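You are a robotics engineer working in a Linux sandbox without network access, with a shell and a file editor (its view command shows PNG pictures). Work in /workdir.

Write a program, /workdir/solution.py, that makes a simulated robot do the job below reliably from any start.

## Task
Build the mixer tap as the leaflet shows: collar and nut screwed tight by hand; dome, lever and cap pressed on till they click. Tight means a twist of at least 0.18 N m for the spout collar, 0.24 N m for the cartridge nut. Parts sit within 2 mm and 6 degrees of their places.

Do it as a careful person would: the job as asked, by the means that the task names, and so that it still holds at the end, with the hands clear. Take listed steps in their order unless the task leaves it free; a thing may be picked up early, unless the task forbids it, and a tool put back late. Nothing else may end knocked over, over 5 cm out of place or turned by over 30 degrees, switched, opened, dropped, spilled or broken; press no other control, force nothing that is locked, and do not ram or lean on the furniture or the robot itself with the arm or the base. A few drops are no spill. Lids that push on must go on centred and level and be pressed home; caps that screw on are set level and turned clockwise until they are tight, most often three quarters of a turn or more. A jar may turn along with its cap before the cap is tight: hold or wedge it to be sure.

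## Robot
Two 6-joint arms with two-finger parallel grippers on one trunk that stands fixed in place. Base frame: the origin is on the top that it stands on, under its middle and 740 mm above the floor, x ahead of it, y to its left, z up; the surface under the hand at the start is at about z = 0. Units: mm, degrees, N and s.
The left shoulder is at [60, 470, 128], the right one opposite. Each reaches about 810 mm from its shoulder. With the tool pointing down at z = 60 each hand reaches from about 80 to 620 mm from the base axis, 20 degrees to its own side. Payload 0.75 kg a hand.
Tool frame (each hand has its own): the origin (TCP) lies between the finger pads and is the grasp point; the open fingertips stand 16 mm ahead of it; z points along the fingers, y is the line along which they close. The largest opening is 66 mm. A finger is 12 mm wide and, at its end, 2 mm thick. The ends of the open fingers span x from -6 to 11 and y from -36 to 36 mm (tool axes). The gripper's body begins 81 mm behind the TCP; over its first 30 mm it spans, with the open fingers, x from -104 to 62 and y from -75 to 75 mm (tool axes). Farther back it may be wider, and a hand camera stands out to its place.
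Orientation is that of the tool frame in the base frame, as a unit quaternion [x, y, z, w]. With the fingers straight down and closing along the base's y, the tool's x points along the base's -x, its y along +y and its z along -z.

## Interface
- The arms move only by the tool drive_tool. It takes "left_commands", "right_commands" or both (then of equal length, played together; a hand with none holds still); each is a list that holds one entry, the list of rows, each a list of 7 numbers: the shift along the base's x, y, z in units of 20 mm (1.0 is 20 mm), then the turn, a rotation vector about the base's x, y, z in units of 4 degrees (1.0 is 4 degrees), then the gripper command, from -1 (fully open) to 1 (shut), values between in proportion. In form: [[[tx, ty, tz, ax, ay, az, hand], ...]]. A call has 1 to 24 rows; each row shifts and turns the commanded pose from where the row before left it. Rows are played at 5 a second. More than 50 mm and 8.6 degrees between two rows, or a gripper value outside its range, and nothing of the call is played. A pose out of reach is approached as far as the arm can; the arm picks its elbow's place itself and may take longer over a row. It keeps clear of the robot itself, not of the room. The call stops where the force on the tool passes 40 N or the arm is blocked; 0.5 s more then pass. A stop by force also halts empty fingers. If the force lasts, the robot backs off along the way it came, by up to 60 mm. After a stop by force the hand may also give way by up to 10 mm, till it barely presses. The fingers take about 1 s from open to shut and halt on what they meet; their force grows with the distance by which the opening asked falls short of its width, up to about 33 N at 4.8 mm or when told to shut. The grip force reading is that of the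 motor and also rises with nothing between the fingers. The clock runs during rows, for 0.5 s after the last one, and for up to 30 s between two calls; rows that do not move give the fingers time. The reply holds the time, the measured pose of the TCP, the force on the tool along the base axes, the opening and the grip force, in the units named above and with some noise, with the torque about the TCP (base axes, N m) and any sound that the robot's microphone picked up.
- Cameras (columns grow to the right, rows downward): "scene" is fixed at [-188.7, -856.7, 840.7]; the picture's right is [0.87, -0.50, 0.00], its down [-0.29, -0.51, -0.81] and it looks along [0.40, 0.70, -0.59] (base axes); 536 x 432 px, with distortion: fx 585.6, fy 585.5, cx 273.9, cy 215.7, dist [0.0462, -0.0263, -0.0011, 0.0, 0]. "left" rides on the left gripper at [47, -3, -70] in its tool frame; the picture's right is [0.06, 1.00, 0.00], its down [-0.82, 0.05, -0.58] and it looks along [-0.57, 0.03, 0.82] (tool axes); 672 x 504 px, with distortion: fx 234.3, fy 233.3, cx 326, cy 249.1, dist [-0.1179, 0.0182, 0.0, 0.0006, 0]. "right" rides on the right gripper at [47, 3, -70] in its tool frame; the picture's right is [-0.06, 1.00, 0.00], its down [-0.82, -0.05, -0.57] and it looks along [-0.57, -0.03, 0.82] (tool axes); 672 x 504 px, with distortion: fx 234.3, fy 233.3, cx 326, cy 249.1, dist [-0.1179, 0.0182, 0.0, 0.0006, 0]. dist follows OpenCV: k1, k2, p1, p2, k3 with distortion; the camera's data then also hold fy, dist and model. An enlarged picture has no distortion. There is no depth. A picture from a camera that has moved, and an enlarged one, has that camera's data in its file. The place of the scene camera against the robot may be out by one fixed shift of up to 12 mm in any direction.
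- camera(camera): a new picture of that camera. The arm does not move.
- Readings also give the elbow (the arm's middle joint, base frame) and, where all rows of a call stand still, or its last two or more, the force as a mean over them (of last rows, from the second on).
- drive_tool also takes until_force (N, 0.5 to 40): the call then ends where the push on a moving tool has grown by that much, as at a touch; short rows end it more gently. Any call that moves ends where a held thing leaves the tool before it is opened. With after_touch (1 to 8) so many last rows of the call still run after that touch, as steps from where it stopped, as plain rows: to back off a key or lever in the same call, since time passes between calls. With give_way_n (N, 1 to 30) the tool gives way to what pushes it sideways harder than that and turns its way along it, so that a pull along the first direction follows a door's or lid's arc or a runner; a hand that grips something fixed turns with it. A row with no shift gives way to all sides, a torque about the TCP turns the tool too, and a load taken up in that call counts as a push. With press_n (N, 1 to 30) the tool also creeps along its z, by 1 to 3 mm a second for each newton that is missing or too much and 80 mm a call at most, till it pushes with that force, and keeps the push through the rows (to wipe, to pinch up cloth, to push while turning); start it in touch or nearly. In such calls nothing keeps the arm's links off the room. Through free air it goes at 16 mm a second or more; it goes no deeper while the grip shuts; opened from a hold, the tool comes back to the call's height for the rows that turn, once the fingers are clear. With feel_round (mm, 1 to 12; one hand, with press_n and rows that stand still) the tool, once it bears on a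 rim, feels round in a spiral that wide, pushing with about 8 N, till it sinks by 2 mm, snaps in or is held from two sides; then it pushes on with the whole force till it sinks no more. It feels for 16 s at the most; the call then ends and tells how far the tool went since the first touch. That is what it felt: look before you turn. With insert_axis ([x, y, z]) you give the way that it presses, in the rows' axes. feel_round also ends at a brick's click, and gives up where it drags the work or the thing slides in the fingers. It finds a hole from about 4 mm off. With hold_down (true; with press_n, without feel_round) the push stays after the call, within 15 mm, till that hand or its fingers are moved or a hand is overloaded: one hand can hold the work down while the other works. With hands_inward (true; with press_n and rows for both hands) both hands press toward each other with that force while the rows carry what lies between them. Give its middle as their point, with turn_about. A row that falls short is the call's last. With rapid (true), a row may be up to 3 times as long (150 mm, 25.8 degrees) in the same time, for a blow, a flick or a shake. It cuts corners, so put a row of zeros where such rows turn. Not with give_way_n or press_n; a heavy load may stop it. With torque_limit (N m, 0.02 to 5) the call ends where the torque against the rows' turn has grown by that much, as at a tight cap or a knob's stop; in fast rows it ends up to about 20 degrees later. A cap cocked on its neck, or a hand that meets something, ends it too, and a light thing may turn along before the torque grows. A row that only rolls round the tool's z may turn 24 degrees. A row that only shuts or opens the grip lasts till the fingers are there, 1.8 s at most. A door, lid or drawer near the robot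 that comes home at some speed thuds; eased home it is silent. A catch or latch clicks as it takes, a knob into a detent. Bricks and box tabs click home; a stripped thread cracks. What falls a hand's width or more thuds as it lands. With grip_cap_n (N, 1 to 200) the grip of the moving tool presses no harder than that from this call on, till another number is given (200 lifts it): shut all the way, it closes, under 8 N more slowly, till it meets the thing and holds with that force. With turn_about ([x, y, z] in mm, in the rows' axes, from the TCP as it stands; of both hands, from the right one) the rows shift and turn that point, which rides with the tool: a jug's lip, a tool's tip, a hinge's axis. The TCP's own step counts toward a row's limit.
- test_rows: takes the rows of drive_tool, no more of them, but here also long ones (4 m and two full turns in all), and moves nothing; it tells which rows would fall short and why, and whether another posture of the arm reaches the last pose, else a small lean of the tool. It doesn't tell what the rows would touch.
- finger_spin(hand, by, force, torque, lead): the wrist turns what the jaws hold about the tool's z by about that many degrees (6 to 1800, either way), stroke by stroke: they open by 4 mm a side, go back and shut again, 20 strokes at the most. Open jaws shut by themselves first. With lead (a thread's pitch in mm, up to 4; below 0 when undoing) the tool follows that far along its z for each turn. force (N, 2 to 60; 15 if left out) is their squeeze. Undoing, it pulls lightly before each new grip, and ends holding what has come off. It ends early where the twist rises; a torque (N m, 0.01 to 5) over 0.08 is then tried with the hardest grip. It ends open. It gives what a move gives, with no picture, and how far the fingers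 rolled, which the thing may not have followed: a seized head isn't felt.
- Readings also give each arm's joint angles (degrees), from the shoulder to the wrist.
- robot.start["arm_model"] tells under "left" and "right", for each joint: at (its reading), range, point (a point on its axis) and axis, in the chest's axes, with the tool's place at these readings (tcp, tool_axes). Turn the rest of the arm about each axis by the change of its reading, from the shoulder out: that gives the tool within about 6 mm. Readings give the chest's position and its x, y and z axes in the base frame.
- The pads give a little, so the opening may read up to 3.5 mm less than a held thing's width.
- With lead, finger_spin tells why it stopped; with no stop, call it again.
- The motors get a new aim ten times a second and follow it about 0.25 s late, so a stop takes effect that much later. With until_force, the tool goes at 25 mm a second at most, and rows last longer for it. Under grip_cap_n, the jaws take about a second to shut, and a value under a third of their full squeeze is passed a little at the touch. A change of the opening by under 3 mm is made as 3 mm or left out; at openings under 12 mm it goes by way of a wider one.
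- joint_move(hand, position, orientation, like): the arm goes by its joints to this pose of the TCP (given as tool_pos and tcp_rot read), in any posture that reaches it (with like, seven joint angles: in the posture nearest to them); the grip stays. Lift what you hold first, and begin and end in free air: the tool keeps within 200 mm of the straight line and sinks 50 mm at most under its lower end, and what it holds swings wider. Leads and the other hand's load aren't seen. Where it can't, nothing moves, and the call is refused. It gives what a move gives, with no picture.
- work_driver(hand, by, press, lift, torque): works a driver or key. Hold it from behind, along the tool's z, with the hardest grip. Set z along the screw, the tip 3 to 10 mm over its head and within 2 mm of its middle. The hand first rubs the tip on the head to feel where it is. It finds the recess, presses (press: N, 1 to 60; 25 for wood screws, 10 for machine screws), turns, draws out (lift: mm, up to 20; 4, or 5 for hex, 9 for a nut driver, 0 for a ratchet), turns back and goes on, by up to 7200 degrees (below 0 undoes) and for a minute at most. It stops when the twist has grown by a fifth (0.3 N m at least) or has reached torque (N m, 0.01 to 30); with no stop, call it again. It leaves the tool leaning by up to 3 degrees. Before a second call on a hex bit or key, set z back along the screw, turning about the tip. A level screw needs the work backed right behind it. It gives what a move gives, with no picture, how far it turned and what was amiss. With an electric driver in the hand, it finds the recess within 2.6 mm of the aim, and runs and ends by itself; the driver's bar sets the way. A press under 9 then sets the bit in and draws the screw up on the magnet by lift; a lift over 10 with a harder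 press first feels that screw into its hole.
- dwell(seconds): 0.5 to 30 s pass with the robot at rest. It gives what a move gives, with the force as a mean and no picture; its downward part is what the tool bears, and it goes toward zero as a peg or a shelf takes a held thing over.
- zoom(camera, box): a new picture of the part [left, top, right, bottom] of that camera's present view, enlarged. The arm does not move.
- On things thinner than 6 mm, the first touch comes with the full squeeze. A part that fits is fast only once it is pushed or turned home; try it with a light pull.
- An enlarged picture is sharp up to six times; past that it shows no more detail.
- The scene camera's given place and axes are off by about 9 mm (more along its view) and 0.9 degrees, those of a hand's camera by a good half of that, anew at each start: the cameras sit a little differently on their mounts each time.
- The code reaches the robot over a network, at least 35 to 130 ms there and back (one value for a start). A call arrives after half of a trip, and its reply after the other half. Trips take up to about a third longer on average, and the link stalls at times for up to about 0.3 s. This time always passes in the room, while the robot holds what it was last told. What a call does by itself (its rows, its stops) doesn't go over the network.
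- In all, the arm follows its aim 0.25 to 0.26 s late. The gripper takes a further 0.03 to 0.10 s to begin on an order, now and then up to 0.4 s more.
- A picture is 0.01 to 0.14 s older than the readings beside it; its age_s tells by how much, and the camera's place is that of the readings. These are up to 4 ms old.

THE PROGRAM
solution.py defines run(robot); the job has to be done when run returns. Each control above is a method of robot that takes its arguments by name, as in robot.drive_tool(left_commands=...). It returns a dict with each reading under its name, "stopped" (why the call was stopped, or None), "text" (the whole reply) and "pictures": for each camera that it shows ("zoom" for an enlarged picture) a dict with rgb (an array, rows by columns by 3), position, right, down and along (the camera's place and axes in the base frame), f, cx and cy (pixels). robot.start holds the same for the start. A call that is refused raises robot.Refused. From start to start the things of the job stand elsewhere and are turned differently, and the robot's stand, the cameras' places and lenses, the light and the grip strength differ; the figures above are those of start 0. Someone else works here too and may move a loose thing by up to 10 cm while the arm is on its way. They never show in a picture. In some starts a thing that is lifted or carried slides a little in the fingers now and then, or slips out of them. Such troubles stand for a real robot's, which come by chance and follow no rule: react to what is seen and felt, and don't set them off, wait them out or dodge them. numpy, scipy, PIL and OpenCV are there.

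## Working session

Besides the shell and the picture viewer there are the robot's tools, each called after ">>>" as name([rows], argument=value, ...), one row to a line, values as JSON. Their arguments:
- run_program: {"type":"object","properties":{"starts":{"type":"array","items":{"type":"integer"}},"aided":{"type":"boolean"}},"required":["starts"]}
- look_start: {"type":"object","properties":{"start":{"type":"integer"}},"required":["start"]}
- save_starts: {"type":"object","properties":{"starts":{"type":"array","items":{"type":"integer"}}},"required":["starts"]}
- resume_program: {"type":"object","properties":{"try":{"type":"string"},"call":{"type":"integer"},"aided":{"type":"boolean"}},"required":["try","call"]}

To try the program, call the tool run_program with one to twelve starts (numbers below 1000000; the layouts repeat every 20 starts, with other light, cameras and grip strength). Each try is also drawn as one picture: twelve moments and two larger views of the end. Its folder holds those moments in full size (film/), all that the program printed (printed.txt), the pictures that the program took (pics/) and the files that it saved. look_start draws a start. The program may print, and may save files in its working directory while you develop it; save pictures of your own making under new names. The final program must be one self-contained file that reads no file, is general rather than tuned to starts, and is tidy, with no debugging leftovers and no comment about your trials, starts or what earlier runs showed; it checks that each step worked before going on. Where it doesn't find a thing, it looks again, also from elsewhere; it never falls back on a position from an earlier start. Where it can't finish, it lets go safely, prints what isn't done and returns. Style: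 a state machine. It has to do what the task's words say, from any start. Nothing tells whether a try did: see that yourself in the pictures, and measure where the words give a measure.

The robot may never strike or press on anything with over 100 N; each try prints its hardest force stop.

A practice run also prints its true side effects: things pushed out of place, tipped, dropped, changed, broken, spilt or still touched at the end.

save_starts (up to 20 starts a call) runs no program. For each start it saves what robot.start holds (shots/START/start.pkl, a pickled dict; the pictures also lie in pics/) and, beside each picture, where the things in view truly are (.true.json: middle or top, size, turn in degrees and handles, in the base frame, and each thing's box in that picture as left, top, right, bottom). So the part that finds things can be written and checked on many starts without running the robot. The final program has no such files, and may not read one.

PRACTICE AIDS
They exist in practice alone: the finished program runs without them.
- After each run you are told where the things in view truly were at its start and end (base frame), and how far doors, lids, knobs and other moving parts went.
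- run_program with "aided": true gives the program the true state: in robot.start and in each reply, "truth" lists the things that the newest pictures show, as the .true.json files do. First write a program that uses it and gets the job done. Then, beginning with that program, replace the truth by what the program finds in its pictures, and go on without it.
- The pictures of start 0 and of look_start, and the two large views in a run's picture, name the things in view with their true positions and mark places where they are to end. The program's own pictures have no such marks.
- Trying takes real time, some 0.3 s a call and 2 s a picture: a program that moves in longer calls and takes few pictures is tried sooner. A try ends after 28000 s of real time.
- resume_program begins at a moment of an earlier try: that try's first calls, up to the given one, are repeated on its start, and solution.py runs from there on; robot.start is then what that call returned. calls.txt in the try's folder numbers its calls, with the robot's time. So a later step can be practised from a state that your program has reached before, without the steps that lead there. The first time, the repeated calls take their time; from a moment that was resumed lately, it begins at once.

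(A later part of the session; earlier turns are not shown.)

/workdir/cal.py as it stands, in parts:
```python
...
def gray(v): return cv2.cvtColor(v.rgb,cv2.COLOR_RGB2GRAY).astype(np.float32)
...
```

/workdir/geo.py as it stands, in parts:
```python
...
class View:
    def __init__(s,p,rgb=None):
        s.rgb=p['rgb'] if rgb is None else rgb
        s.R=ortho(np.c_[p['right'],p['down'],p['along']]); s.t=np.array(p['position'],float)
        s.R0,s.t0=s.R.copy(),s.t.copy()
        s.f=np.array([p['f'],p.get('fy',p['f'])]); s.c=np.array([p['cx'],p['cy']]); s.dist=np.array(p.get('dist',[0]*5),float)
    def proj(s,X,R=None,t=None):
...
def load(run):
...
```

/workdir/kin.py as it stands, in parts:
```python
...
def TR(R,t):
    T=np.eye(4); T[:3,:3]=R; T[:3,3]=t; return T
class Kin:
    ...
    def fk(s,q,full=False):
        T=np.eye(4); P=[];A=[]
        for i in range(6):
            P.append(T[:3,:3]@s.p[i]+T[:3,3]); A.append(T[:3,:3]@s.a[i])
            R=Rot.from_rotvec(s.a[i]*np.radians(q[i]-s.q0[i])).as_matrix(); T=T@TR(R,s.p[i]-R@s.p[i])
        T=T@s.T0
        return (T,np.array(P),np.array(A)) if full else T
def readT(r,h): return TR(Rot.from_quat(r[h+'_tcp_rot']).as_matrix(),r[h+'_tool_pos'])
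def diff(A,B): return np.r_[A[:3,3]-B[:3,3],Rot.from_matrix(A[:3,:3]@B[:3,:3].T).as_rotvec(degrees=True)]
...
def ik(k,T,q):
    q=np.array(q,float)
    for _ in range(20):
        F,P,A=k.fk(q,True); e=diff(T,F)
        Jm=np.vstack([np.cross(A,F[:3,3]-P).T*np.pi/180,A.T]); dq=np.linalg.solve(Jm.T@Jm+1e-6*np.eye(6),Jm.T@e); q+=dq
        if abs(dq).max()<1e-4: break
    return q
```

View /workdir/v/a.png

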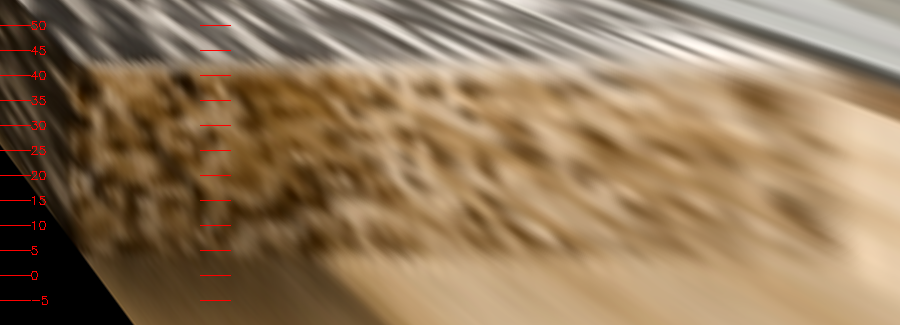

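```bash
cd /workdir
cat > dyn.py <<'EOF'
from kin import *
import sys
np.set_printoptions(precision=3,suppress=True,linewidth=170)
def grav(k,q):
    F,P,A=k.fk(q,True); tau=np.zeros(6)
    for m,c,n in ((0.8,(P[1]+P[2])/2,2),(0.9,(P[2]+P[4])/2,3),(0.9,F[:3,3]-120*F[:3,2],6)):
        for j in range(n): tau[j]+=np.cross(c-P[j],[0,0,-9.81*m])@A[j]/1000
    return tau
for run in sys.argv[1:]:
    log=pickle.load(open(f'runs/{run}/log.pkl','rb')); N=pickle.load(open(f'runs/{run}/notes.pkl','rb'))
    for hh in ('right','left'):
        k=Kin(log[0][2],hh); E=[];T=[];G=[];Q=[]
        for i,h,p,R in N:
            if h!=hh: continue
            r=log[i][2]; q=np.array(r[h+'_joint angles'])[J]; qc=ik(k,TR(R,p),q); F,P,A=k.fk(q,True)
            T.append(np.cross(A,F[:3,3]-P)@r[h+'_contact_force']/1000+A@r[h+'_wrist_torque']); E.append(q-qc); G.append(grav(k,q)); Q.append(q)
        E,T,G,Q=map(np.array,(E,T,G,Q))
        for j in range(6):
            A=np.c_[E[:,j],np.ones(len(E)),G[:,j]]; c=np.linalg.lstsq(A,T[:,j],rcond=None)[0]
            B=np.c_[T[:,j],np.ones(len(E)),G[:,j]]; d=np.linalg.lstsq(B,E[:,j],rcond=None)[0]
            print(run,hh,j,'Nm/deg,off,grav',c,'res',(A@c-T[:,j]).std().round(3),'| inv',d,(B@d-E[:,j]).std().round(3),'tau rng',np.percentile(T[:,j],[5,95]),'e rng',np.percentile(E[:,j],[5,95]))
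EOF
python3 dyn.py 006_start0 006_start3
```

```text
006_start0 right 0 Nm/deg,off,grav [0.275 0.127 0.   ] res 0.278 | inv [ 0.172 -0.476  0.   ] 0.22 tau rng [-0.43  0.44] e rng [-0.843 -0.148]
006_start0 right 1 Nm/deg,off,grav [-0.131  0.14  -0.003] res 0.474 | inv [-0.253 -0.06   0.047] 0.658 tau rng [-0.727  0.8  ] e rng [-0.59   1.389]
006_start0 right 2 Nm/deg,off,grav [ 1.515 13.543 -3.204] res 0.741 | inv [ 0.362 -7.792  1.853] 0.362 tau rng [-1.513  1.523] e rng [-0.806  0.848]
006_start0 right 3 Nm/deg,off,grav [ 0.027 -0.031  0.178] res 0.098 | inv [0.204 1.225 1.219] 0.27 tau rng [-0.163  0.148] e rng [0.539 1.616]
006_start0 right 4 Nm/deg,off,grav [-0.684  1.31  -3.346] res 0.618 | inv [-0.297  1.643 -4.151] 0.407 tau rng [-1.056  0.938] e rng [-0.215  1.67 ]
006_start0 right 5 Nm/deg,off,grav [  0.     -0.011 -64.88 ] res 0.021 | inv [ 0.007 -0.853 38.033] 0.418 tau rng [-0.034  0.032] e rng [-1.632 -0.233]
006_start0 left 0 Nm/deg,off,grav [0.02  0.036 0.   ] res 0.343 | inv [ 0.015 -0.486  0.   ] 0.301 tau rng [-0.47   0.548] e rng [-0.949  0.024]
006_start0 left 1 Nm/deg,off,grav [-0.183 -0.29   0.095] res 0.338 | inv [-0.719 -0.702  0.231] 0.67 tau rng [-0.369  0.869] e rng [-0.643  1.778]
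006_start0 left 2 Nm/deg,off,grav [ 0.906 -0.782  0.331] res 0.897 | inv [ 0.417 -3.485  0.718] 0.609 tau rng [-1.349  1.502] e rng [-1.622  0.984]
006_start0 left 3 Nm/deg,off,grav [-0.004  0.006  0.259] res 0.119 | inv [-0.176  0.967  0.225] 0.746 tau rng [-0.214  0.206] e rng [0.031 1.82 ]
006_start0 left 4 Nm/deg,off,grav [ 0.014 -0.126  1.032] res 0.751 | inv [ 0.016  1.128 -1.183] 0.792 tau rng [-0.986  0.937] e rng [-0.518  2.103]
006_start0 left 5 Nm/deg,off,grav [-0.006 -0.002 -6.824] res 0.02 | inv [   -7.881     0.134 -1704.619] 0.726 tau rng [-0.031  0.028] e rng [-1.331  0.706]
006_start3 right 0 Nm/deg,off,grav [0.133 0.057 0.   ] res 0.251 | inv [ 0.163 -0.412  0.   ] 0.278 tau rng [-0.394  0.424] e rng [-0.902 -0.044]
006_start3 right 1 Nm/deg,off,grav [ 0.048  0.078 -0.004] res 0.387 | inv [ 0.126 -0.383  0.089] 0.627 tau rng [-0.654  0.636] e rng [-0.609  1.255]
006_start3 right 2 Nm/deg,off,grav [ 1.584  7.102 -1.701] res 0.594 | inv [ 0.385 -4.242  1.019] 0.292 tau rng [-1.305  1.296] e rng [-0.628  0.74 ]
006_start3 right 3 Nm/deg,off,grav [-0.005  0.006  0.125] res 0.097 | inv [-0.04   1.06   0.731] 0.283 tau rng [-0.158  0.134] e rng [0.71  1.523]
006_start3 right 4 Nm/deg,off,grav [-0.52   0.765 -1.653] res 0.525 | inv [-0.279  1.34  -2.746] 0.384 tau rng [-0.881  0.751] e rng [0.015 1.576]
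006_start3 right 5 Nm/deg,off,grav [ -0.012  -0.012 -24.838] res 0.023 | inv [  -3.279   -0.454 5786.314] 0.385 tau rng [-0.04   0.038] e rng [-1.644 -0.237]
006_start3 left 0 Nm/deg,off,grav [-0.044 -0.051  0.   ] res 0.327 | inv [-0.039 -0.567  0.   ] 0.307 tau rng [-0.556  0.484] e rng [-1.072 -0.094]
006_start3 left 1 Nm/deg,off,grav [-0.036  0.082  0.025] res 0.375 | inv [-0.13  -1.058  0.231] 0.714 tau rng [-0.457  0.758] e rng [-0.806  1.944]
006_start3 left 2 Nm/deg,off,grav [ 0.534  1.386 -0.218] res 0.912 | inv [ 0.281 -8.471  1.933] 0.662 tau rng [-1.404  1.456] e rng [-1.626  0.797]
006_start3 left 3 Nm/deg,off,grav [-0.012  0.005  0.229] res 0.106 | inv [-0.745  1.114  0.641] 0.841 tau rng [-0.195  0.19 ] e rng [0.338 1.747]
006_start3 left 4 Nm/deg,off,grav [ 0.075 -0.076  0.64 ] res 0.714 | inv [ 0.132  1.435 -2.173] 0.943 tau rng [-1.05   1.082] e rng [-0.5    2.546]
006_start3 left 5 Nm/deg,off,grav [-0.009 -0.001  0.834] res 0.022 | inv [ -13.941   -0.317 1213.269] 0.871 tau rng [-0.032  0.044] e rng [-1.228  0.517]
```

```bash
cd /workdir; cat > dyn2.py <<'EOF'
from kin import *
import sys
np.set_printoptions(precision=2,suppress=True,linewidth=190)
run='006_start0'
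log=pickle.load(open(f'runs/{run}/log.pkl','rb')); N=pickle.load(open(f'runs/{run}/notes.pkl','rb'))
for hh in ('left',):
    k=Kin(log[0][2],hh); prev=np.array(log[0][2][hh+'_joint angles'])[J]
    for i,h,p,R in N[:2]+N[150:]:
        if h!=hh: continue
        r=log[i][2]; q=np.array(r[h+'_joint angles'])[J]; qc=ik(k,TR(R,p),q); F,P,A=k.fk(q,True)
        T=np.cross(A,F[:3,3]-P)@r[h+'_contact_force']/1000+A@r[h+'_wrist_torque']
        print(i,q.round(0),''.join('+' if d>0 else '-' for d in q-prev),'e',q-qc,'dT',diff(F,TR(R,p)).round(1),'tau',T); prev=q
EOF
python3 dyn2.py | head -40
```

```text
1 [ 30. -14. 107.   0.  89.  30.] --++-- e [-0.36  0.25 -0.58  0.38  0.55 -0.18] dT [ 0.8  0.   1.8 -0.2  0.4  0.2] tau [ 0.11 -0.11 -1.2   0.06 -0.59  0.  ]
233 [ 55.  -9. 105.  -2.  55.   6.] ++---- e [-0.58 -0.44  0.37  1.15  0.64 -0.84] dT [-1.5  4.  -0.7  0.1  0.9  0. ] tau [-0.06  0.2   1.05 -0.02  0.67 -0.02]
234 [ 71.  21.  63. -17.  96.  66.] ++--++ e [ 0.13 -0.88  1.66 -0.25 -0.92 -0.09] dT [-1.   2.6 -1.2  0.  -0.3 -0.5] tau [-0.72  0.12  1.   -0.13  0.77 -0.01]
236 [ 52.  30.  42.   9.  90. -28.] -+-+-- e [-0.3   0.76 -0.91  0.83  0.97  0.24] dT [ 0.1 -0.1 -2.5  0.2  1.2  0.1] tau [0.5  0.91 1.63 0.04 1.26 0.  ]
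238 [56.  5. 86. -3. 86.  8.] +-+--+ e [-0.48  1.39 -1.14  0.91  0.1  -0.4 ] dT [ 3.3 -4.7 -3.6 -0.2  1.   0.1] tau [-0.06  0.19 -0.95 -0.04 -0.9   0.02]
240 [ 30.   7.  90.  28.  58. -60.] -+++-- e [-0.57  0.35 -0.44  0.32  2.06  0.  ] dT [-1.9  3.6 -2.3  0.5  1.7 -0.4] tau [ 0.7   0.25  1.1  -0.04  0.81 -0.01]
242 [ 67. -14. 109. -24.  46.  38.] +-+--+ e [-0.96  0.31 -0.11  1.84 -0.72 -1.58] dT [ 2.4 -1.  -1.9 -0.3  0.8 -0.3] tau [ 0.39 -0.03 -1.11 -0.02 -0.77  0.02]
244 [ 26.  19.  66.  25.  81. -66.] -+-++- e [-0.47  0.51 -0.47  0.79  1.4   0.45] dT [-1.2  2.  -1.6 -0.1  1.7  0.2] tau [ 0.78  0.68  1.4  -0.08  0.9  -0.02]
246 [ 50.  20.  65.  14.  74. -30.] ++---+ e [-0.72  0.38 -0.08  1.39  0.87 -0.75] dT [ 0.6  2.3 -3.   0.1  1.5 -0.3] tau [0.43 0.03 1.06 0.05 0.89 0.01]
248 [ 43.  18.  74.  17.  75. -44.] --+++- e [-0.77  2.   -1.29  0.93  1.35 -0.14] dT [ 4.6  0.2 -9.5  0.7  2.1  0.3] tau [-0.16  0.07 -1.37  0.05 -1.21 -0.02]
249 [ 35.  17.  86.  19.  71. -60.] --++-- e [-0.38  1.62 -1.7   0.67  2.16  0.45] dT [ 1.  -0.6 -3.6  0.5  2.2  0.3] tau [-0.33  0.25 -0.91 -0.06 -0.76 -0.01]
251 [ 37.  16.  75.  18.  80. -61.] +---+- e [-0.6   1.53 -0.75  1.17  1.52  0.11] dT [ 0.6  0.7 -7.9  0.4  2.5  0.3] tau [-0.21  0.46  0.8  -0.15  0.36  0.02]
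252 [ 39.  18.  68.  18.  82. -63.] ++--+- e [-0.57  0.93 -1.15  1.19  1.7   0.3 ] dT [ 0.2  0.7 -1.2  0.   1.9  0.3] tau [ 0.21  0.71  1.52 -0.12  0.9   0.02]
254 [ 39. -10. 112.  41.  56. -63.] +-++-+ e [-0.82  1.34 -1.47  0.3   2.12 -0.18] dT [ 3.4 -0.1 -0.6  0.5  1.4 -0.6] tau [-0.31 -0.31 -1.15  0.18 -0.5  -0.03]
256 [ 40.  -4. 103.  22.  62. -54.] ++--++ e [-1.21  0.1  -0.32  1.53  1.33 -1.03] dT [ 1.1  3.4  1.5 -0.5  1.3  0.1] tau [-0.15  0.46  1.28 -0.24  0.53  0.03]
257 [ 42.   3.  93.   5.  71. -48.] ++--++ e [-1.12  0.15 -0.36  1.78  1.23 -1.13] dT [-0.2  3.2  0.5 -0.5  1.7  0.1] tau [-0.13  0.26  1.06 -0.05  0.58  0.02]
259 [ 36.  14.  79.  21.  70. -66.] -+-+-- e [-0.5   0.58 -0.55  0.83  1.57 -0.29] dT [-0.9  1.9 -2.1  0.2  1.6 -0.3] tau [ 0.35  0.09  0.99 -0.08  0.7  -0.01]
260 [ 33.  31.  70.  40.  66. -88.] -+-+-- e [-0.15  0.47 -0.21 -0.26  1.79  0.64] dT [-3.8  2.9 -4.7  1.   1.8 -0.6] tau [ 0.43 -0.04  0.88 -0.16  0.8  -0.01]
262 [ 46.  11.  85.  12.  63. -36.] +-+--+ e [-0.78  1.5  -0.9   2.04  0.99 -1.47] dT [ 1.9 -1.9 -7.  -0.1  2.  -0.6] tau [-0.16 -0.17 -1.31  0.09 -0.94  0.04]
263 [ 62.   5.  83. -10.  86.  13.] +---++ e [-0.61  0.64  0.02  0.93  0.26 -0.63] dT [ 1.   0.7 -5.3  0.5  1.2  0. ] tau [ 0.3   0.6   0.48  0.22 -0.04 -0.03]
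265 [61. -8. 96. -4. 79.  0.] --++-- e [-0.8   0.83 -1.19  0.91  1.02 -0.64] dT [ 2.7 -0.7  0.9  0.3  1.   0.2] tau [ 0.4   0.01 -0.85  0.16 -0.57  0.  ]
267 [ 52.  -5. 100.   8.  65. -20.] -+++-- e [-0.65 -0.12 -0.99  0.92  1.37 -0.45] dT [ 0.8  1.3  5.9 -0.3  0.7  0.2] tau [-0.01 -0.57 -0.7  -0.05 -0.15 -0.03]
268 [ 45.   2.  97.  23.  62. -42.] -+-+-- e [-0.61  0.13 -0.04  0.66  1.45 -0.29] dT [-1.3  3.8 -1.5  0.5  1.4 -0.1] tau [ 0.56 -0.19  0.68  0.08  0.64 -0.01]
270 [ 47.  10.  84.  14.  69. -36.] ++--++ e [-0.91  0.06 -0.02  1.28  0.97 -0.44] dT [ 0.8  3.9 -0.4 -0.1  1.5  0.4] tau [-0.34  0.58  1.43 -0.28  0.73  0.  ]
271 [ 50.  19.  68.   6.  79. -33.] ++--++ e [-0.9  -0.11  0.29  1.61  0.73 -0.69] dT [-0.2  4.  -1.  -0.3  1.6  0.1] tau [-0.19  0.9   1.64 -0.09  0.9   0.01]
273 [ 37.  19.  72.  28.  88. -62.] --+++- e [-0.38  1.6  -1.95  0.27  1.43  0.75] dT [ 4.6 -0.8 -2.   0.5  1.2  0.4] tau [-0.48 -0.84 -1.28  0.07 -0.69 -0.  ]
275 [ 38.  -0. 101.  26.  59. -48.] +-+--+ e [-0.94  1.38 -1.18  1.41  2.07 -0.8 ] dT [ 2.1  0.4 -3.3  0.1  2.2 -0.4] tau [-0.37  0.01 -1.    0.08 -0.64 -0.02]
276 [ 46. -10. 129.   2.  19.  -6.] +-+--+ e [-0.8   0.31 -0.27  4.86  0.86 -4.35] dT [-0.4  0.8 -2.4 -0.2  1.6 -0.1] tau [-0.14 -0.17 -1.31  0.02 -0.58  0.03]
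278 [ 66. -13. 119. -33.  41.  54.] +---++ e [-0.6  -0.26  1.3   0.94 -1.03 -0.62] dT [-0.7  3.7 -7.   0.1  0.8 -0.2] tau [0.21 0.86 0.98 0.25 0.14 0.02]
279 [ 82.  -0. 115. -47.  52.  98.] ++--++ e [ 0.14 -0.69  0.98 -0.13 -0.22  0.14] dT [-1.7  3.7 -0.7  0.1  0.  -0.2] tau [-0.39 -0.    0.94  0.17  0.53 -0.01]
281 [56.  0. 98.  2. 56.  7.] -+-++- e [-0.35 -0.67  0.99  0.62 -0.2  -0.41] dT [-1.5  3.9 -1.  -0.2  0.4  0.1] tau [-0.15  0.57  1.44 -0.13  0.68 -0.05]
282 [ 43.  29.  47.  16. 103. -38.] -+-++- e [-0.26  0.75 -0.72  0.77  0.88  1.05] dT [-0.1 -0.1 -2.1  0.3  1.3  0.8] tau [ 0.29  0.88  1.39 -0.09  0.9   0.01]
284 [ 42.  18.  71.  15.  90. -51.] --+--- e [-0.22  2.18 -1.76  0.97  1.99  0.77] dT [ 0.5 -2.6 -7.1  1.   2.5  0.5] tau [-0.46  0.   -1.32  0.04 -1.04  0.02]
285 [ 42.   9.  86.  14.  82. -62.] --+--- e [-0.35  1.53 -1.08  1.22  1.67  0.27] dT [-0.8 -1.7 -4.6  0.5  2.4  0.3] tau [-0.53 -0.23 -1.36  0.   -0.83  0.01]
287 [ 39.  10.  85.  21.  72. -61.] -+-+-+ e [-0.25  0.25  0.1   0.38  1.5  -0.19] dT [-3.6  3.1 -3.3  0.8  1.5 -0.4] tau [ 0.37  0.45  1.47 -0.17  0.96 -0.  ]
288 [ 38.  13.  74.  28.  69. -56.] -+-+-+ e [-0.3   0.79 -1.05  0.49  2.25  0.24] dT [-1.8  1.2 -2.3  0.7  1.8 -0.6] tau [ 0.24  0.32  1.16 -0.22  0.85 -0.02]
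290 [ 57.  -3. 100.  -8.  65.  20.] +-+--+ e [-0.4   1.1  -0.95  1.02 -0.   -0.54] dT [ 2.4 -4.4 -2.2 -0.3  0.8  0. ] tau [ 0.39  0.19 -1.16  0.11 -0.99  0.01]
292 [ 66.   5.  94. -19.  46.  25.] ++---+ e [-0.28 -0.35  0.77  1.09  0.05 -0.31] dT [-1.6  3.4 -3.5  0.1  1.   0.2] tau [-0.12  0.23  1.17  0.09  0.76  0.02]
294 [ 48.  20.  66.  -3.  85. -26.] -+-++- e [-0.54  0.12 -0.19  1.26  0.79  0.04] dT [-1.1  1.8 -0.7 -0.3  1.4  0.5] tau [-0.39  0.21  1.32 -0.11  0.99  0.04]
296 [ 52.  18.  72.  -2.  82. -23.] +-++-+ e [-0.35  1.88 -1.51  0.93  1.57 -0.46] dT [ 1.1 -1.9 -8.   1.   1.9 -0.1] tau [-0.16 -0.24 -1.39 -0.12 -0.98 -0.03]
```

```bash
cd /workdir; cat > dyn3.py <<'EOF'
from kin import *
np.set_printoptions(precision=2,suppress=True,linewidth=190)
rv=lambda R:Rot.from_matrix(R).as_rotvec(degrees=True)
for run in ('006_start0','006_start3'):
  log=pickle.load(open(f'runs/{run}/log.pkl','rb')); N=pickle.load(open(f'runs/{run}/notes.pkl','rb'))
  st,O=pickle.load(open(f'cal_{run}.pkl','rb'))
  for hh in ('left','right'):
    o=[x for x in O if x['h']==hh]; o0=o[0]; R0=readT(st,hh)[:3,:3]; A=[];B=[];C=[]
    for x in o[1:]:
        n=[n for n in N if n[0]==x['i']-1 and n[1]==hh]
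        Rc=n[0][3]@R0.T
        A.append(rv(x['T'][:3,:3]@o0['T'][:3,:3].T@Rc.T)); B.append(rv(x['T0'][:3,:3]@o0['T0'][:3,:3].T@Rc.T)); 
        C.append(rv(n[0][3].T@readT(x['read'],hh)[:3,:3]))
    print(run,hh,'true-cmd',np.mean(A,0),np.std(A,0),'read-cmd',np.mean(B,0),np.std(B,0),'tool frame',np.mean(C,0),np.std(C,0))
EOF
python3 dyn3.py
```

```text
006_start0 left true-cmd [ 0.69  2.13 -0.6 ] [0.56 1.19 0.59] read-cmd [0.2  1.07 0.04] [0.35 0.52 0.28] tool frame [ 1.06  0.42 -0.48] [0.61 0.45 0.38]
006_start0 right true-cmd [-3.79 -0.27  1.08] [2.04 0.93 0.89] read-cmd [0.   1.29 0.42] [0.41 0.62 0.31] tool frame [-1.23  0.16  0.21] [0.47 0.38 0.35]
006_start3 left true-cmd [ 2.21 -1.03 -0.28] [1.37 1.11 1.02] read-cmd [ 0.25  1.25 -0.23] [0.42 0.58 0.29] tool frame [ 1.18  0.45 -0.37] [0.57 0.49 0.44]
006_start3 right true-cmd [ 3.86  0.67 -1.29] [1.35 0.82 0.53] read-cmd [0.23 1.07 0.33] [0.36 0.62 0.33] tool frame [-1.25  0.03  0.17] [0.48 0.42 0.28]
```

```bash
cd /workdir; cat > dyn4.py <<'EOF'
from kin import *
from dyn import grav
np.set_printoptions(precision=2,suppress=True,linewidth=190)
for run in ('006_start0','006_start3'):
  log=pickle.load(open(f'runs/{run}/log.pkl','rb')); N=pickle.load(open(f'runs/{run}/notes.pkl','rb'))
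  for hh in ('left','right'):
    k=Kin(log[0][2],hh); T0=readT(log[0][2],hh); prev=np.array(log[0][2][hh+'_joint angles'])[J]; D=[]
    for i,h,p,R in N:
        if h!=hh: continue
        q=np.array(log[i][2][h+'_joint angles'])[J]
        if i>160:
            F,P,A=k.fk(q,True); Jm=np.vstack([np.cross(A,F[:3,3]-P).T*np.pi/180,A.T])
            D.append((q,np.sign(q-prev)*(abs(q-prev)>3),p,R,F,np.linalg.inv(Jm),grav(k,q)))
        prev=q
    def res(x,full=False):
        E=np.array([Ji@diff(F,TR(R@Rot.from_rotvec(np.radians(x[3:6])).as_matrix(),p+x[:3])) for q,s,p,R,F,Ji,g in D]); S=np.array([d[1] for d in D]); G=np.array([d[6] for d in D])
        r=(E-x[6:12]-S*x[12:18]-G*x[18:24])*abs(S)
        return r if full else np.r_[r.ravel(),x*0.02]
    x=least_squares(res,np.zeros(24),loss='soft_l1',f_scale=0.2).x
    print(run,hh,'dp',x[:3],'dR',x[3:6],'nominal dR',Rot.from_matrix(T0[:3,:3].T@np.diag([-1,1,-1])).as_rotvec(degrees=True),'\n   c',x[6:12],'w',x[12:18],'g',x[18:],'rms',res(x,1).std(0))
EOF
sed -i 's/^for run in sys.argv\[1:\]/for run in (sys.argv[1:] if __name__=="__main__" else [])/' dyn.py; python3 dyn4.py
```

```text
006_start0 left dp [-1.27  1.3   7.72] dR [ 0.9  -0.83  6.51] nominal dR [ 0.69 -0.57 -0.34] 
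   c [-0.05  0.96 -2.26 -0.01  0.03  6.84] w [-0.14 -0.66 -0.64 -0.3  -0.31 -0.29] g [-0.    0.05  0.55  1.05 -0.12 -0.34] rms [0.15 0.18 0.32 0.18 0.29 0.28]
006_start0 right dp [-2.94 -1.49  6.76] dR [-1.18 -0.52  2.17] nominal dR [-0.57 -0.57  0.23] 
   c [-0.08  0.6   1.57 -0.17 -0.28 -2.19] w [-0.15 -0.58 -0.43 -0.3  -0.2  -0.26] g [-0.    0.05 -0.33 -0.14  1.04  0.02] rms [0.15 0.31 0.33 0.2  0.21 0.23]
006_start3 left dp [-1.02  1.24  7.6 ] dR [  1.01  -0.61 -11.15] nominal dR [ 0.69 -0.46 -0.34] 
   c [ -0.06   0.13  -3.46  -0.14   0.23 -10.82] w [-0.02 -0.76 -0.47 -0.32 -0.32 -0.23] g [-0.    0.15  0.86  0.59 -0.06  0.08] rms [0.15 0.19 0.3  0.21 0.23 0.25]
006_start3 right dp [-3.88 -2.52  6.81] dR [-1.05 -0.63  1.81] nominal dR [-0.57 -0.46  0.23] 
   c [-0.    0.71 -1.07 -0.15 -0.16 -1.82] w [-0.26 -0.58 -0.41 -0.33 -0.31 -0.34] g [-0.    0.07  0.27 -0.03 -0.06 -0.01] rms [0.21 0.24 0.25 0.19 0.18 0.32]
```

```bash
cd /workdir
python3 - <<'EOF'
from meas import *
log,V=load('007_start0')
R=[v for v in V if v.kind=='right'][1:4]
ims=[]
for v in R[:2]:
    im=(255*(v.rgb/255.)**0.5).astype(np.uint8)[150:]
    im=cv2.resize(im,None,fx=1.45,fy=1.45,interpolation=cv2.INTER_CUBIC); ims.append(im)
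    for u in range(0,672,50): cv2.putText(im,str(u),(int(u*1.45),12),0,.4,(255,0,0)); cv2.line(im,(int(u*1.45),0),(int(u*1.45),600),(255,100,100),1)
    for u in range(150,504,50): cv2.putText(im,str(u),(0,int((u-150)*1.45)),0,.4,(255,0,0));cv2.line(im,(0,int((u-150)*1.45)),(1000,int((u-150)*1.45)),(255,100,100),1)
Z=[v for v in V if v.kind=='zoom']
z=[cv2.resize((255*(v.rgb/255.)**0.5).astype(np.uint8)[40:280,200:500],None,fx=3.2467,fy=3.2467,interpolation=cv2.INTER_CUBIC)[:,:974] for v in Z[4:6]]
cv2.imwrite('v/a.png',np.vstack([np.hstack(ims),np.hstack([i[::-1,::-1] for i in [cv2.resize((255*(v.rgb/255.)**0.5).astype(np.uint8)[220:500,200:500],(974,909),interpolation=cv2.INTER_CUBIC) for v in Z[4:6]]])])[:,:,::-1])
EOF
```

```text
(no output)
```

View /workdir/v/a.png

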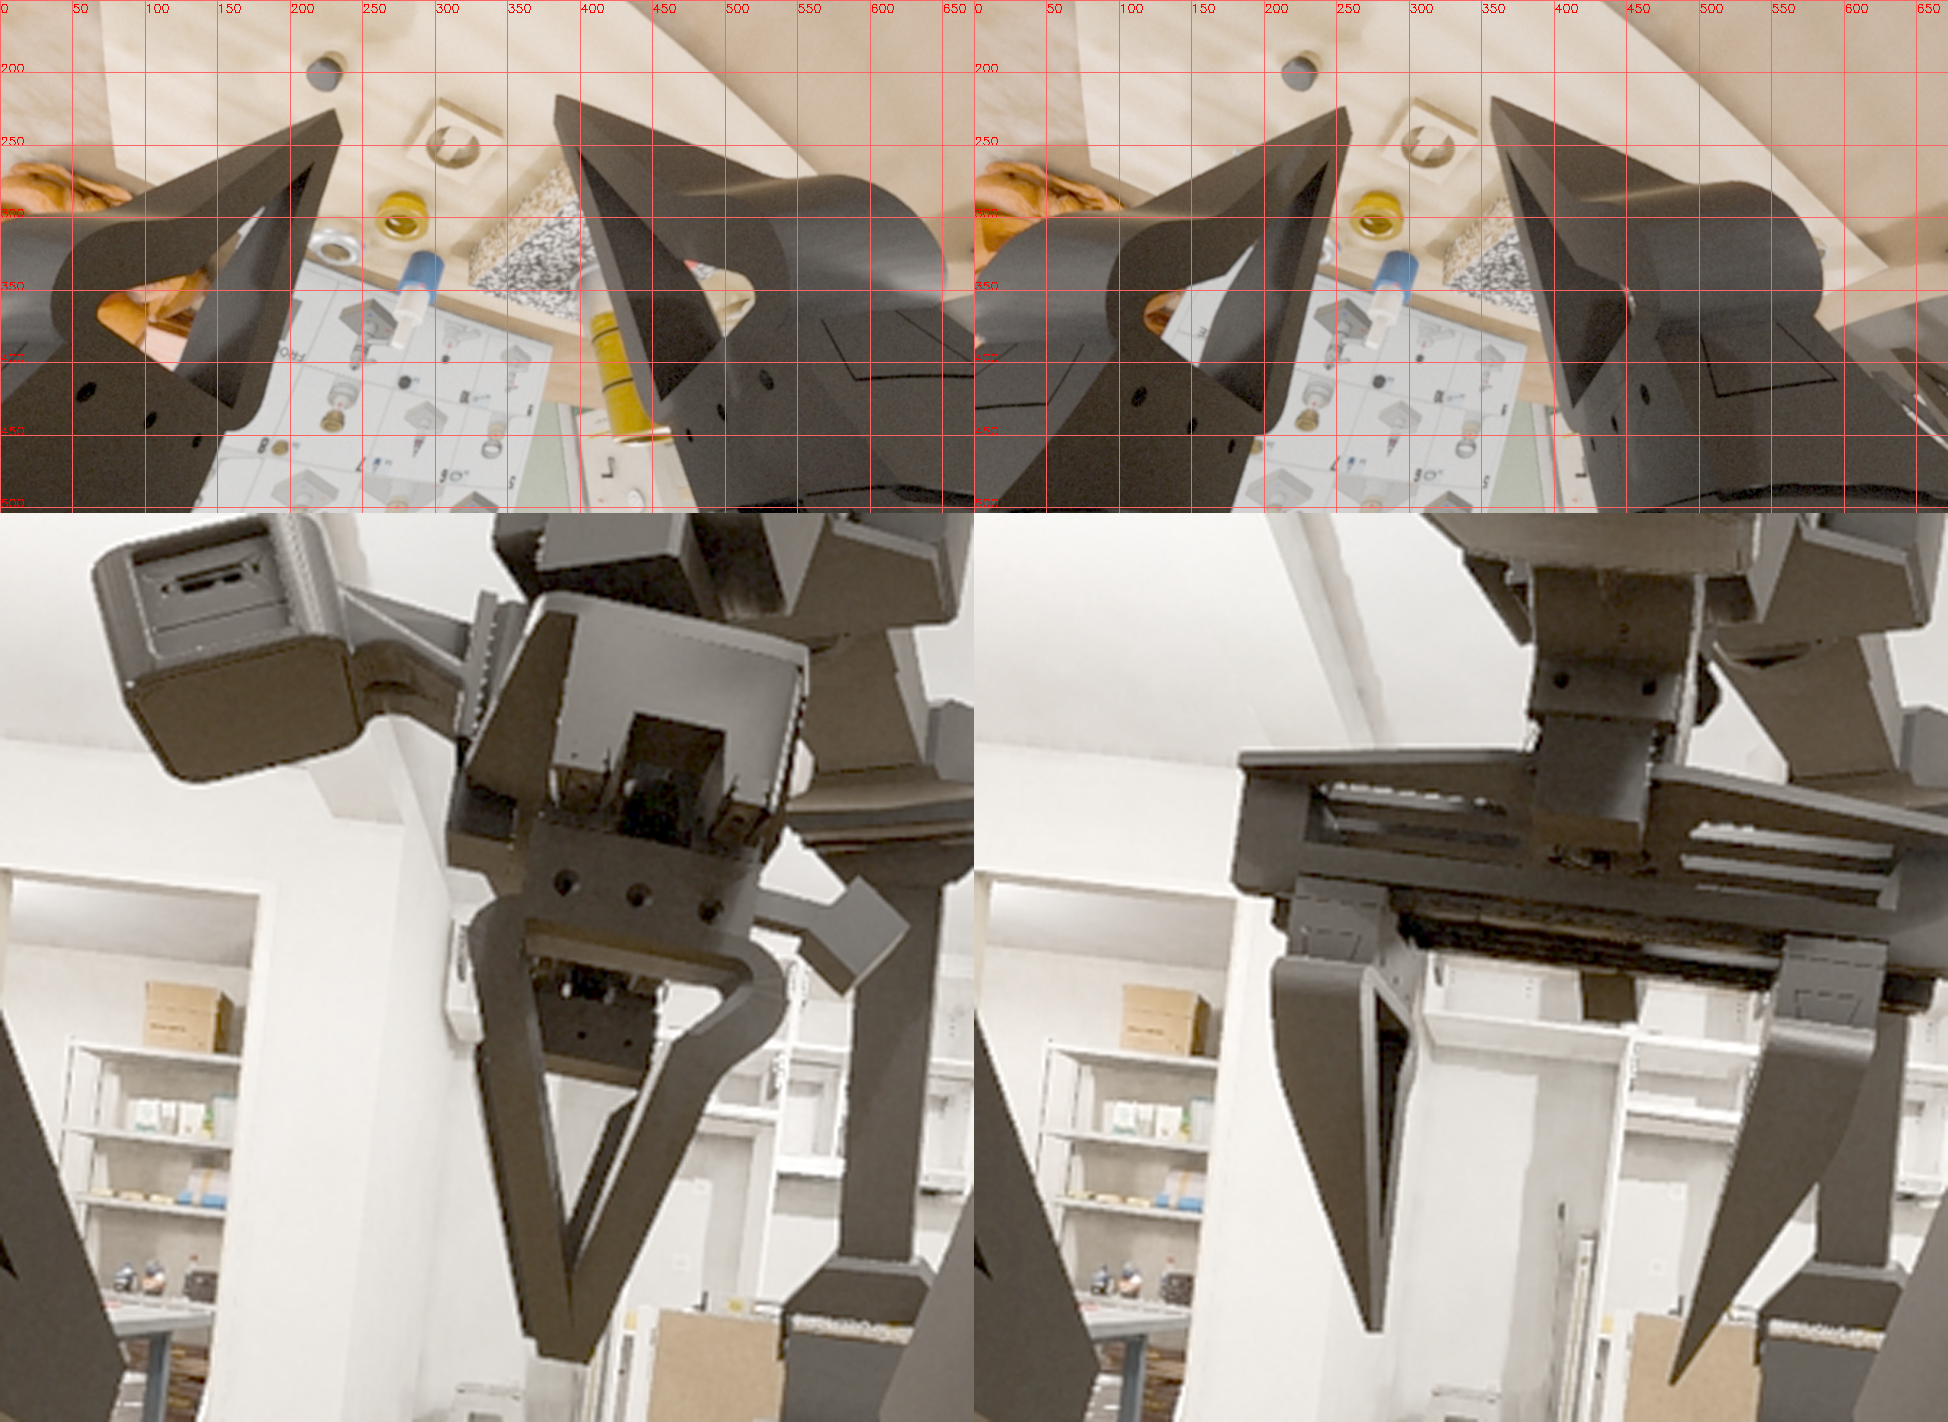

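```bash
cd /workdir; sed -i "s/s.c=np.array(\[p\['cx'\],p\['cy'\]\])/s.c=np.array([p['cx'],p['cy']])-0.5/" geo.py; sed -i 's/^ZG=42\./ZG=50./' cal.py; python3 - <<'EOF'
from meas import *
np.set_printoptions(precision=2,suppress=True,linewidth=190)
log,V=load('007_start0')
R=[v for v in V if v.kind=='right'][1:4]; Z=[v for v in V if v.kind=='zoom'][:3]
# nominal mount in the tool frame
M=np.linalg.inv(readT(R[0].read,'right'))@TR(R[0].R0,R[0].t0); print(np.round(M,4).tolist())
ML=np.linalg.inv(readT(V[-2].read,'left'))@TR(V[-2].R0,V[-2].t0); print(np.round(ML,4).tolist())
for v,z,op in zip(R,Z,(65.9,43.0,19.9)):
    g=gray(z); mask=(g<62).astype(np.uint8); mask=cv2.morphologyEx(mask,cv2.MORPH_OPEN,np.ones((3,3)))
    n,lab=cv2.connectedComponents(mask)
    for side,px in (('L',(5,480)),('R',(665,420))):
        c=max(cv2.findContours((lab==lab[px[1],px[0]]).astype(np.uint8),cv2.RETR_EXTERNAL,cv2.CHAIN_APPROX_NONE)[0],key=len)
        print(op,side,cv2.approxPolyDP(c,1.3,True)[:,0].tolist())
EOF
```

```text
[[-0.0594, -0.817, -0.5735, 47.095], [0.9982, -0.047, -0.0364, 3.0916], [0.0028, -0.5747, 0.8184, -70.0963], [0.0, 0.0, 0.0, 1.0]]
[[0.0596, -0.8143, -0.5774, 47.5301], [0.9982, 0.0467, 0.0371, -2.6453], [-0.0033, -0.5786, 0.8156, -68.6772], [0.0, 0.0, 0.0, 1.0]]
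65.9 L [[101, 219], [90, 220], [0, 256], [0, 505], [32, 505], [38, 486], [41, 482], [102, 503], [103, 505], [121, 505], [118, 501], [113, 501], [107, 497], [93, 494], [89, 490], [75, 488], [68, 482], [57, 481], [44, 474], [50, 452], [68, 406], [70, 395], [116, 266]]
65.9 R [[477, 195], [472, 245], [491, 304], [517, 376], [517, 384], [520, 386], [520, 390], [528, 408], [529, 416], [527, 419], [530, 419], [534, 425], [541, 453], [545, 458], [545, 463], [554, 485], [559, 504], [671, 505], [671, 261], [492, 197]]
43.0 L [[165, 215], [155, 216], [0, 286], [0, 450], [5, 448], [0, 456], [0, 505], [126, 505], [126, 503], [119, 503], [112, 500], [114, 488], [120, 470], [122, 468], [125, 469], [122, 462], [125, 449], [124, 444], [131, 432], [141, 390], [177, 263]]
43.0 R [[411, 199], [410, 250], [460, 443], [459, 448], [462, 451], [461, 456], [466, 467], [466, 474], [469, 478], [475, 505], [671, 505], [671, 308], [418, 199]]
19.9 L [[229, 211], [222, 211], [0, 325], [0, 505], [189, 504], [200, 445], [203, 439], [203, 432], [205, 430], [210, 432], [220, 432], [218, 429], [220, 426], [219, 419], [223, 418], [223, 415], [215, 415], [213, 418], [208, 417], [207, 413], [210, 411], [211, 395], [219, 359], [220, 346], [239, 258]]
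19.9 R [[345, 203], [345, 210], [350, 217], [371, 268], [371, 275], [374, 276], [376, 281], [375, 292], [378, 296], [382, 295], [380, 298], [380, 301], [382, 302], [380, 306], [380, 311], [382, 312], [380, 322], [383, 325], [382, 332], [385, 336], [382, 345], [385, 347], [386, 352], [384, 355], [387, 358], [386, 364], [362, 298], [357, 267], [354, 265], [355, 279], [353, 280], [358, 312], [362, 313], [359, 317], [364, 318], [360, 319], [362, 334], [364, 335], [363, 339], [366, 340], [364, 348], [367, 366], [373, 368], [372, 371], [369, 369], [370, 381], [373, 382], [371, 383], [371, 386], [374, 390], [372, 393], [375, 394], [373, 395], [373, 399], [375, 401], [376, 421], [383, 452], [388, 488], [392, 497], [392, 505], [671, 505], [671, 358], [656, 360], [653, 362], [648, 361], [549, 372], [548, 369], [634, 358], [633, 355], [625, 353], [618, 348], [603, 342], [574, 322], [565, 319], [556, 312], [548, 310], [541, 302], [534, 301], [527, 296], [522, 296], [353, 203]]
```

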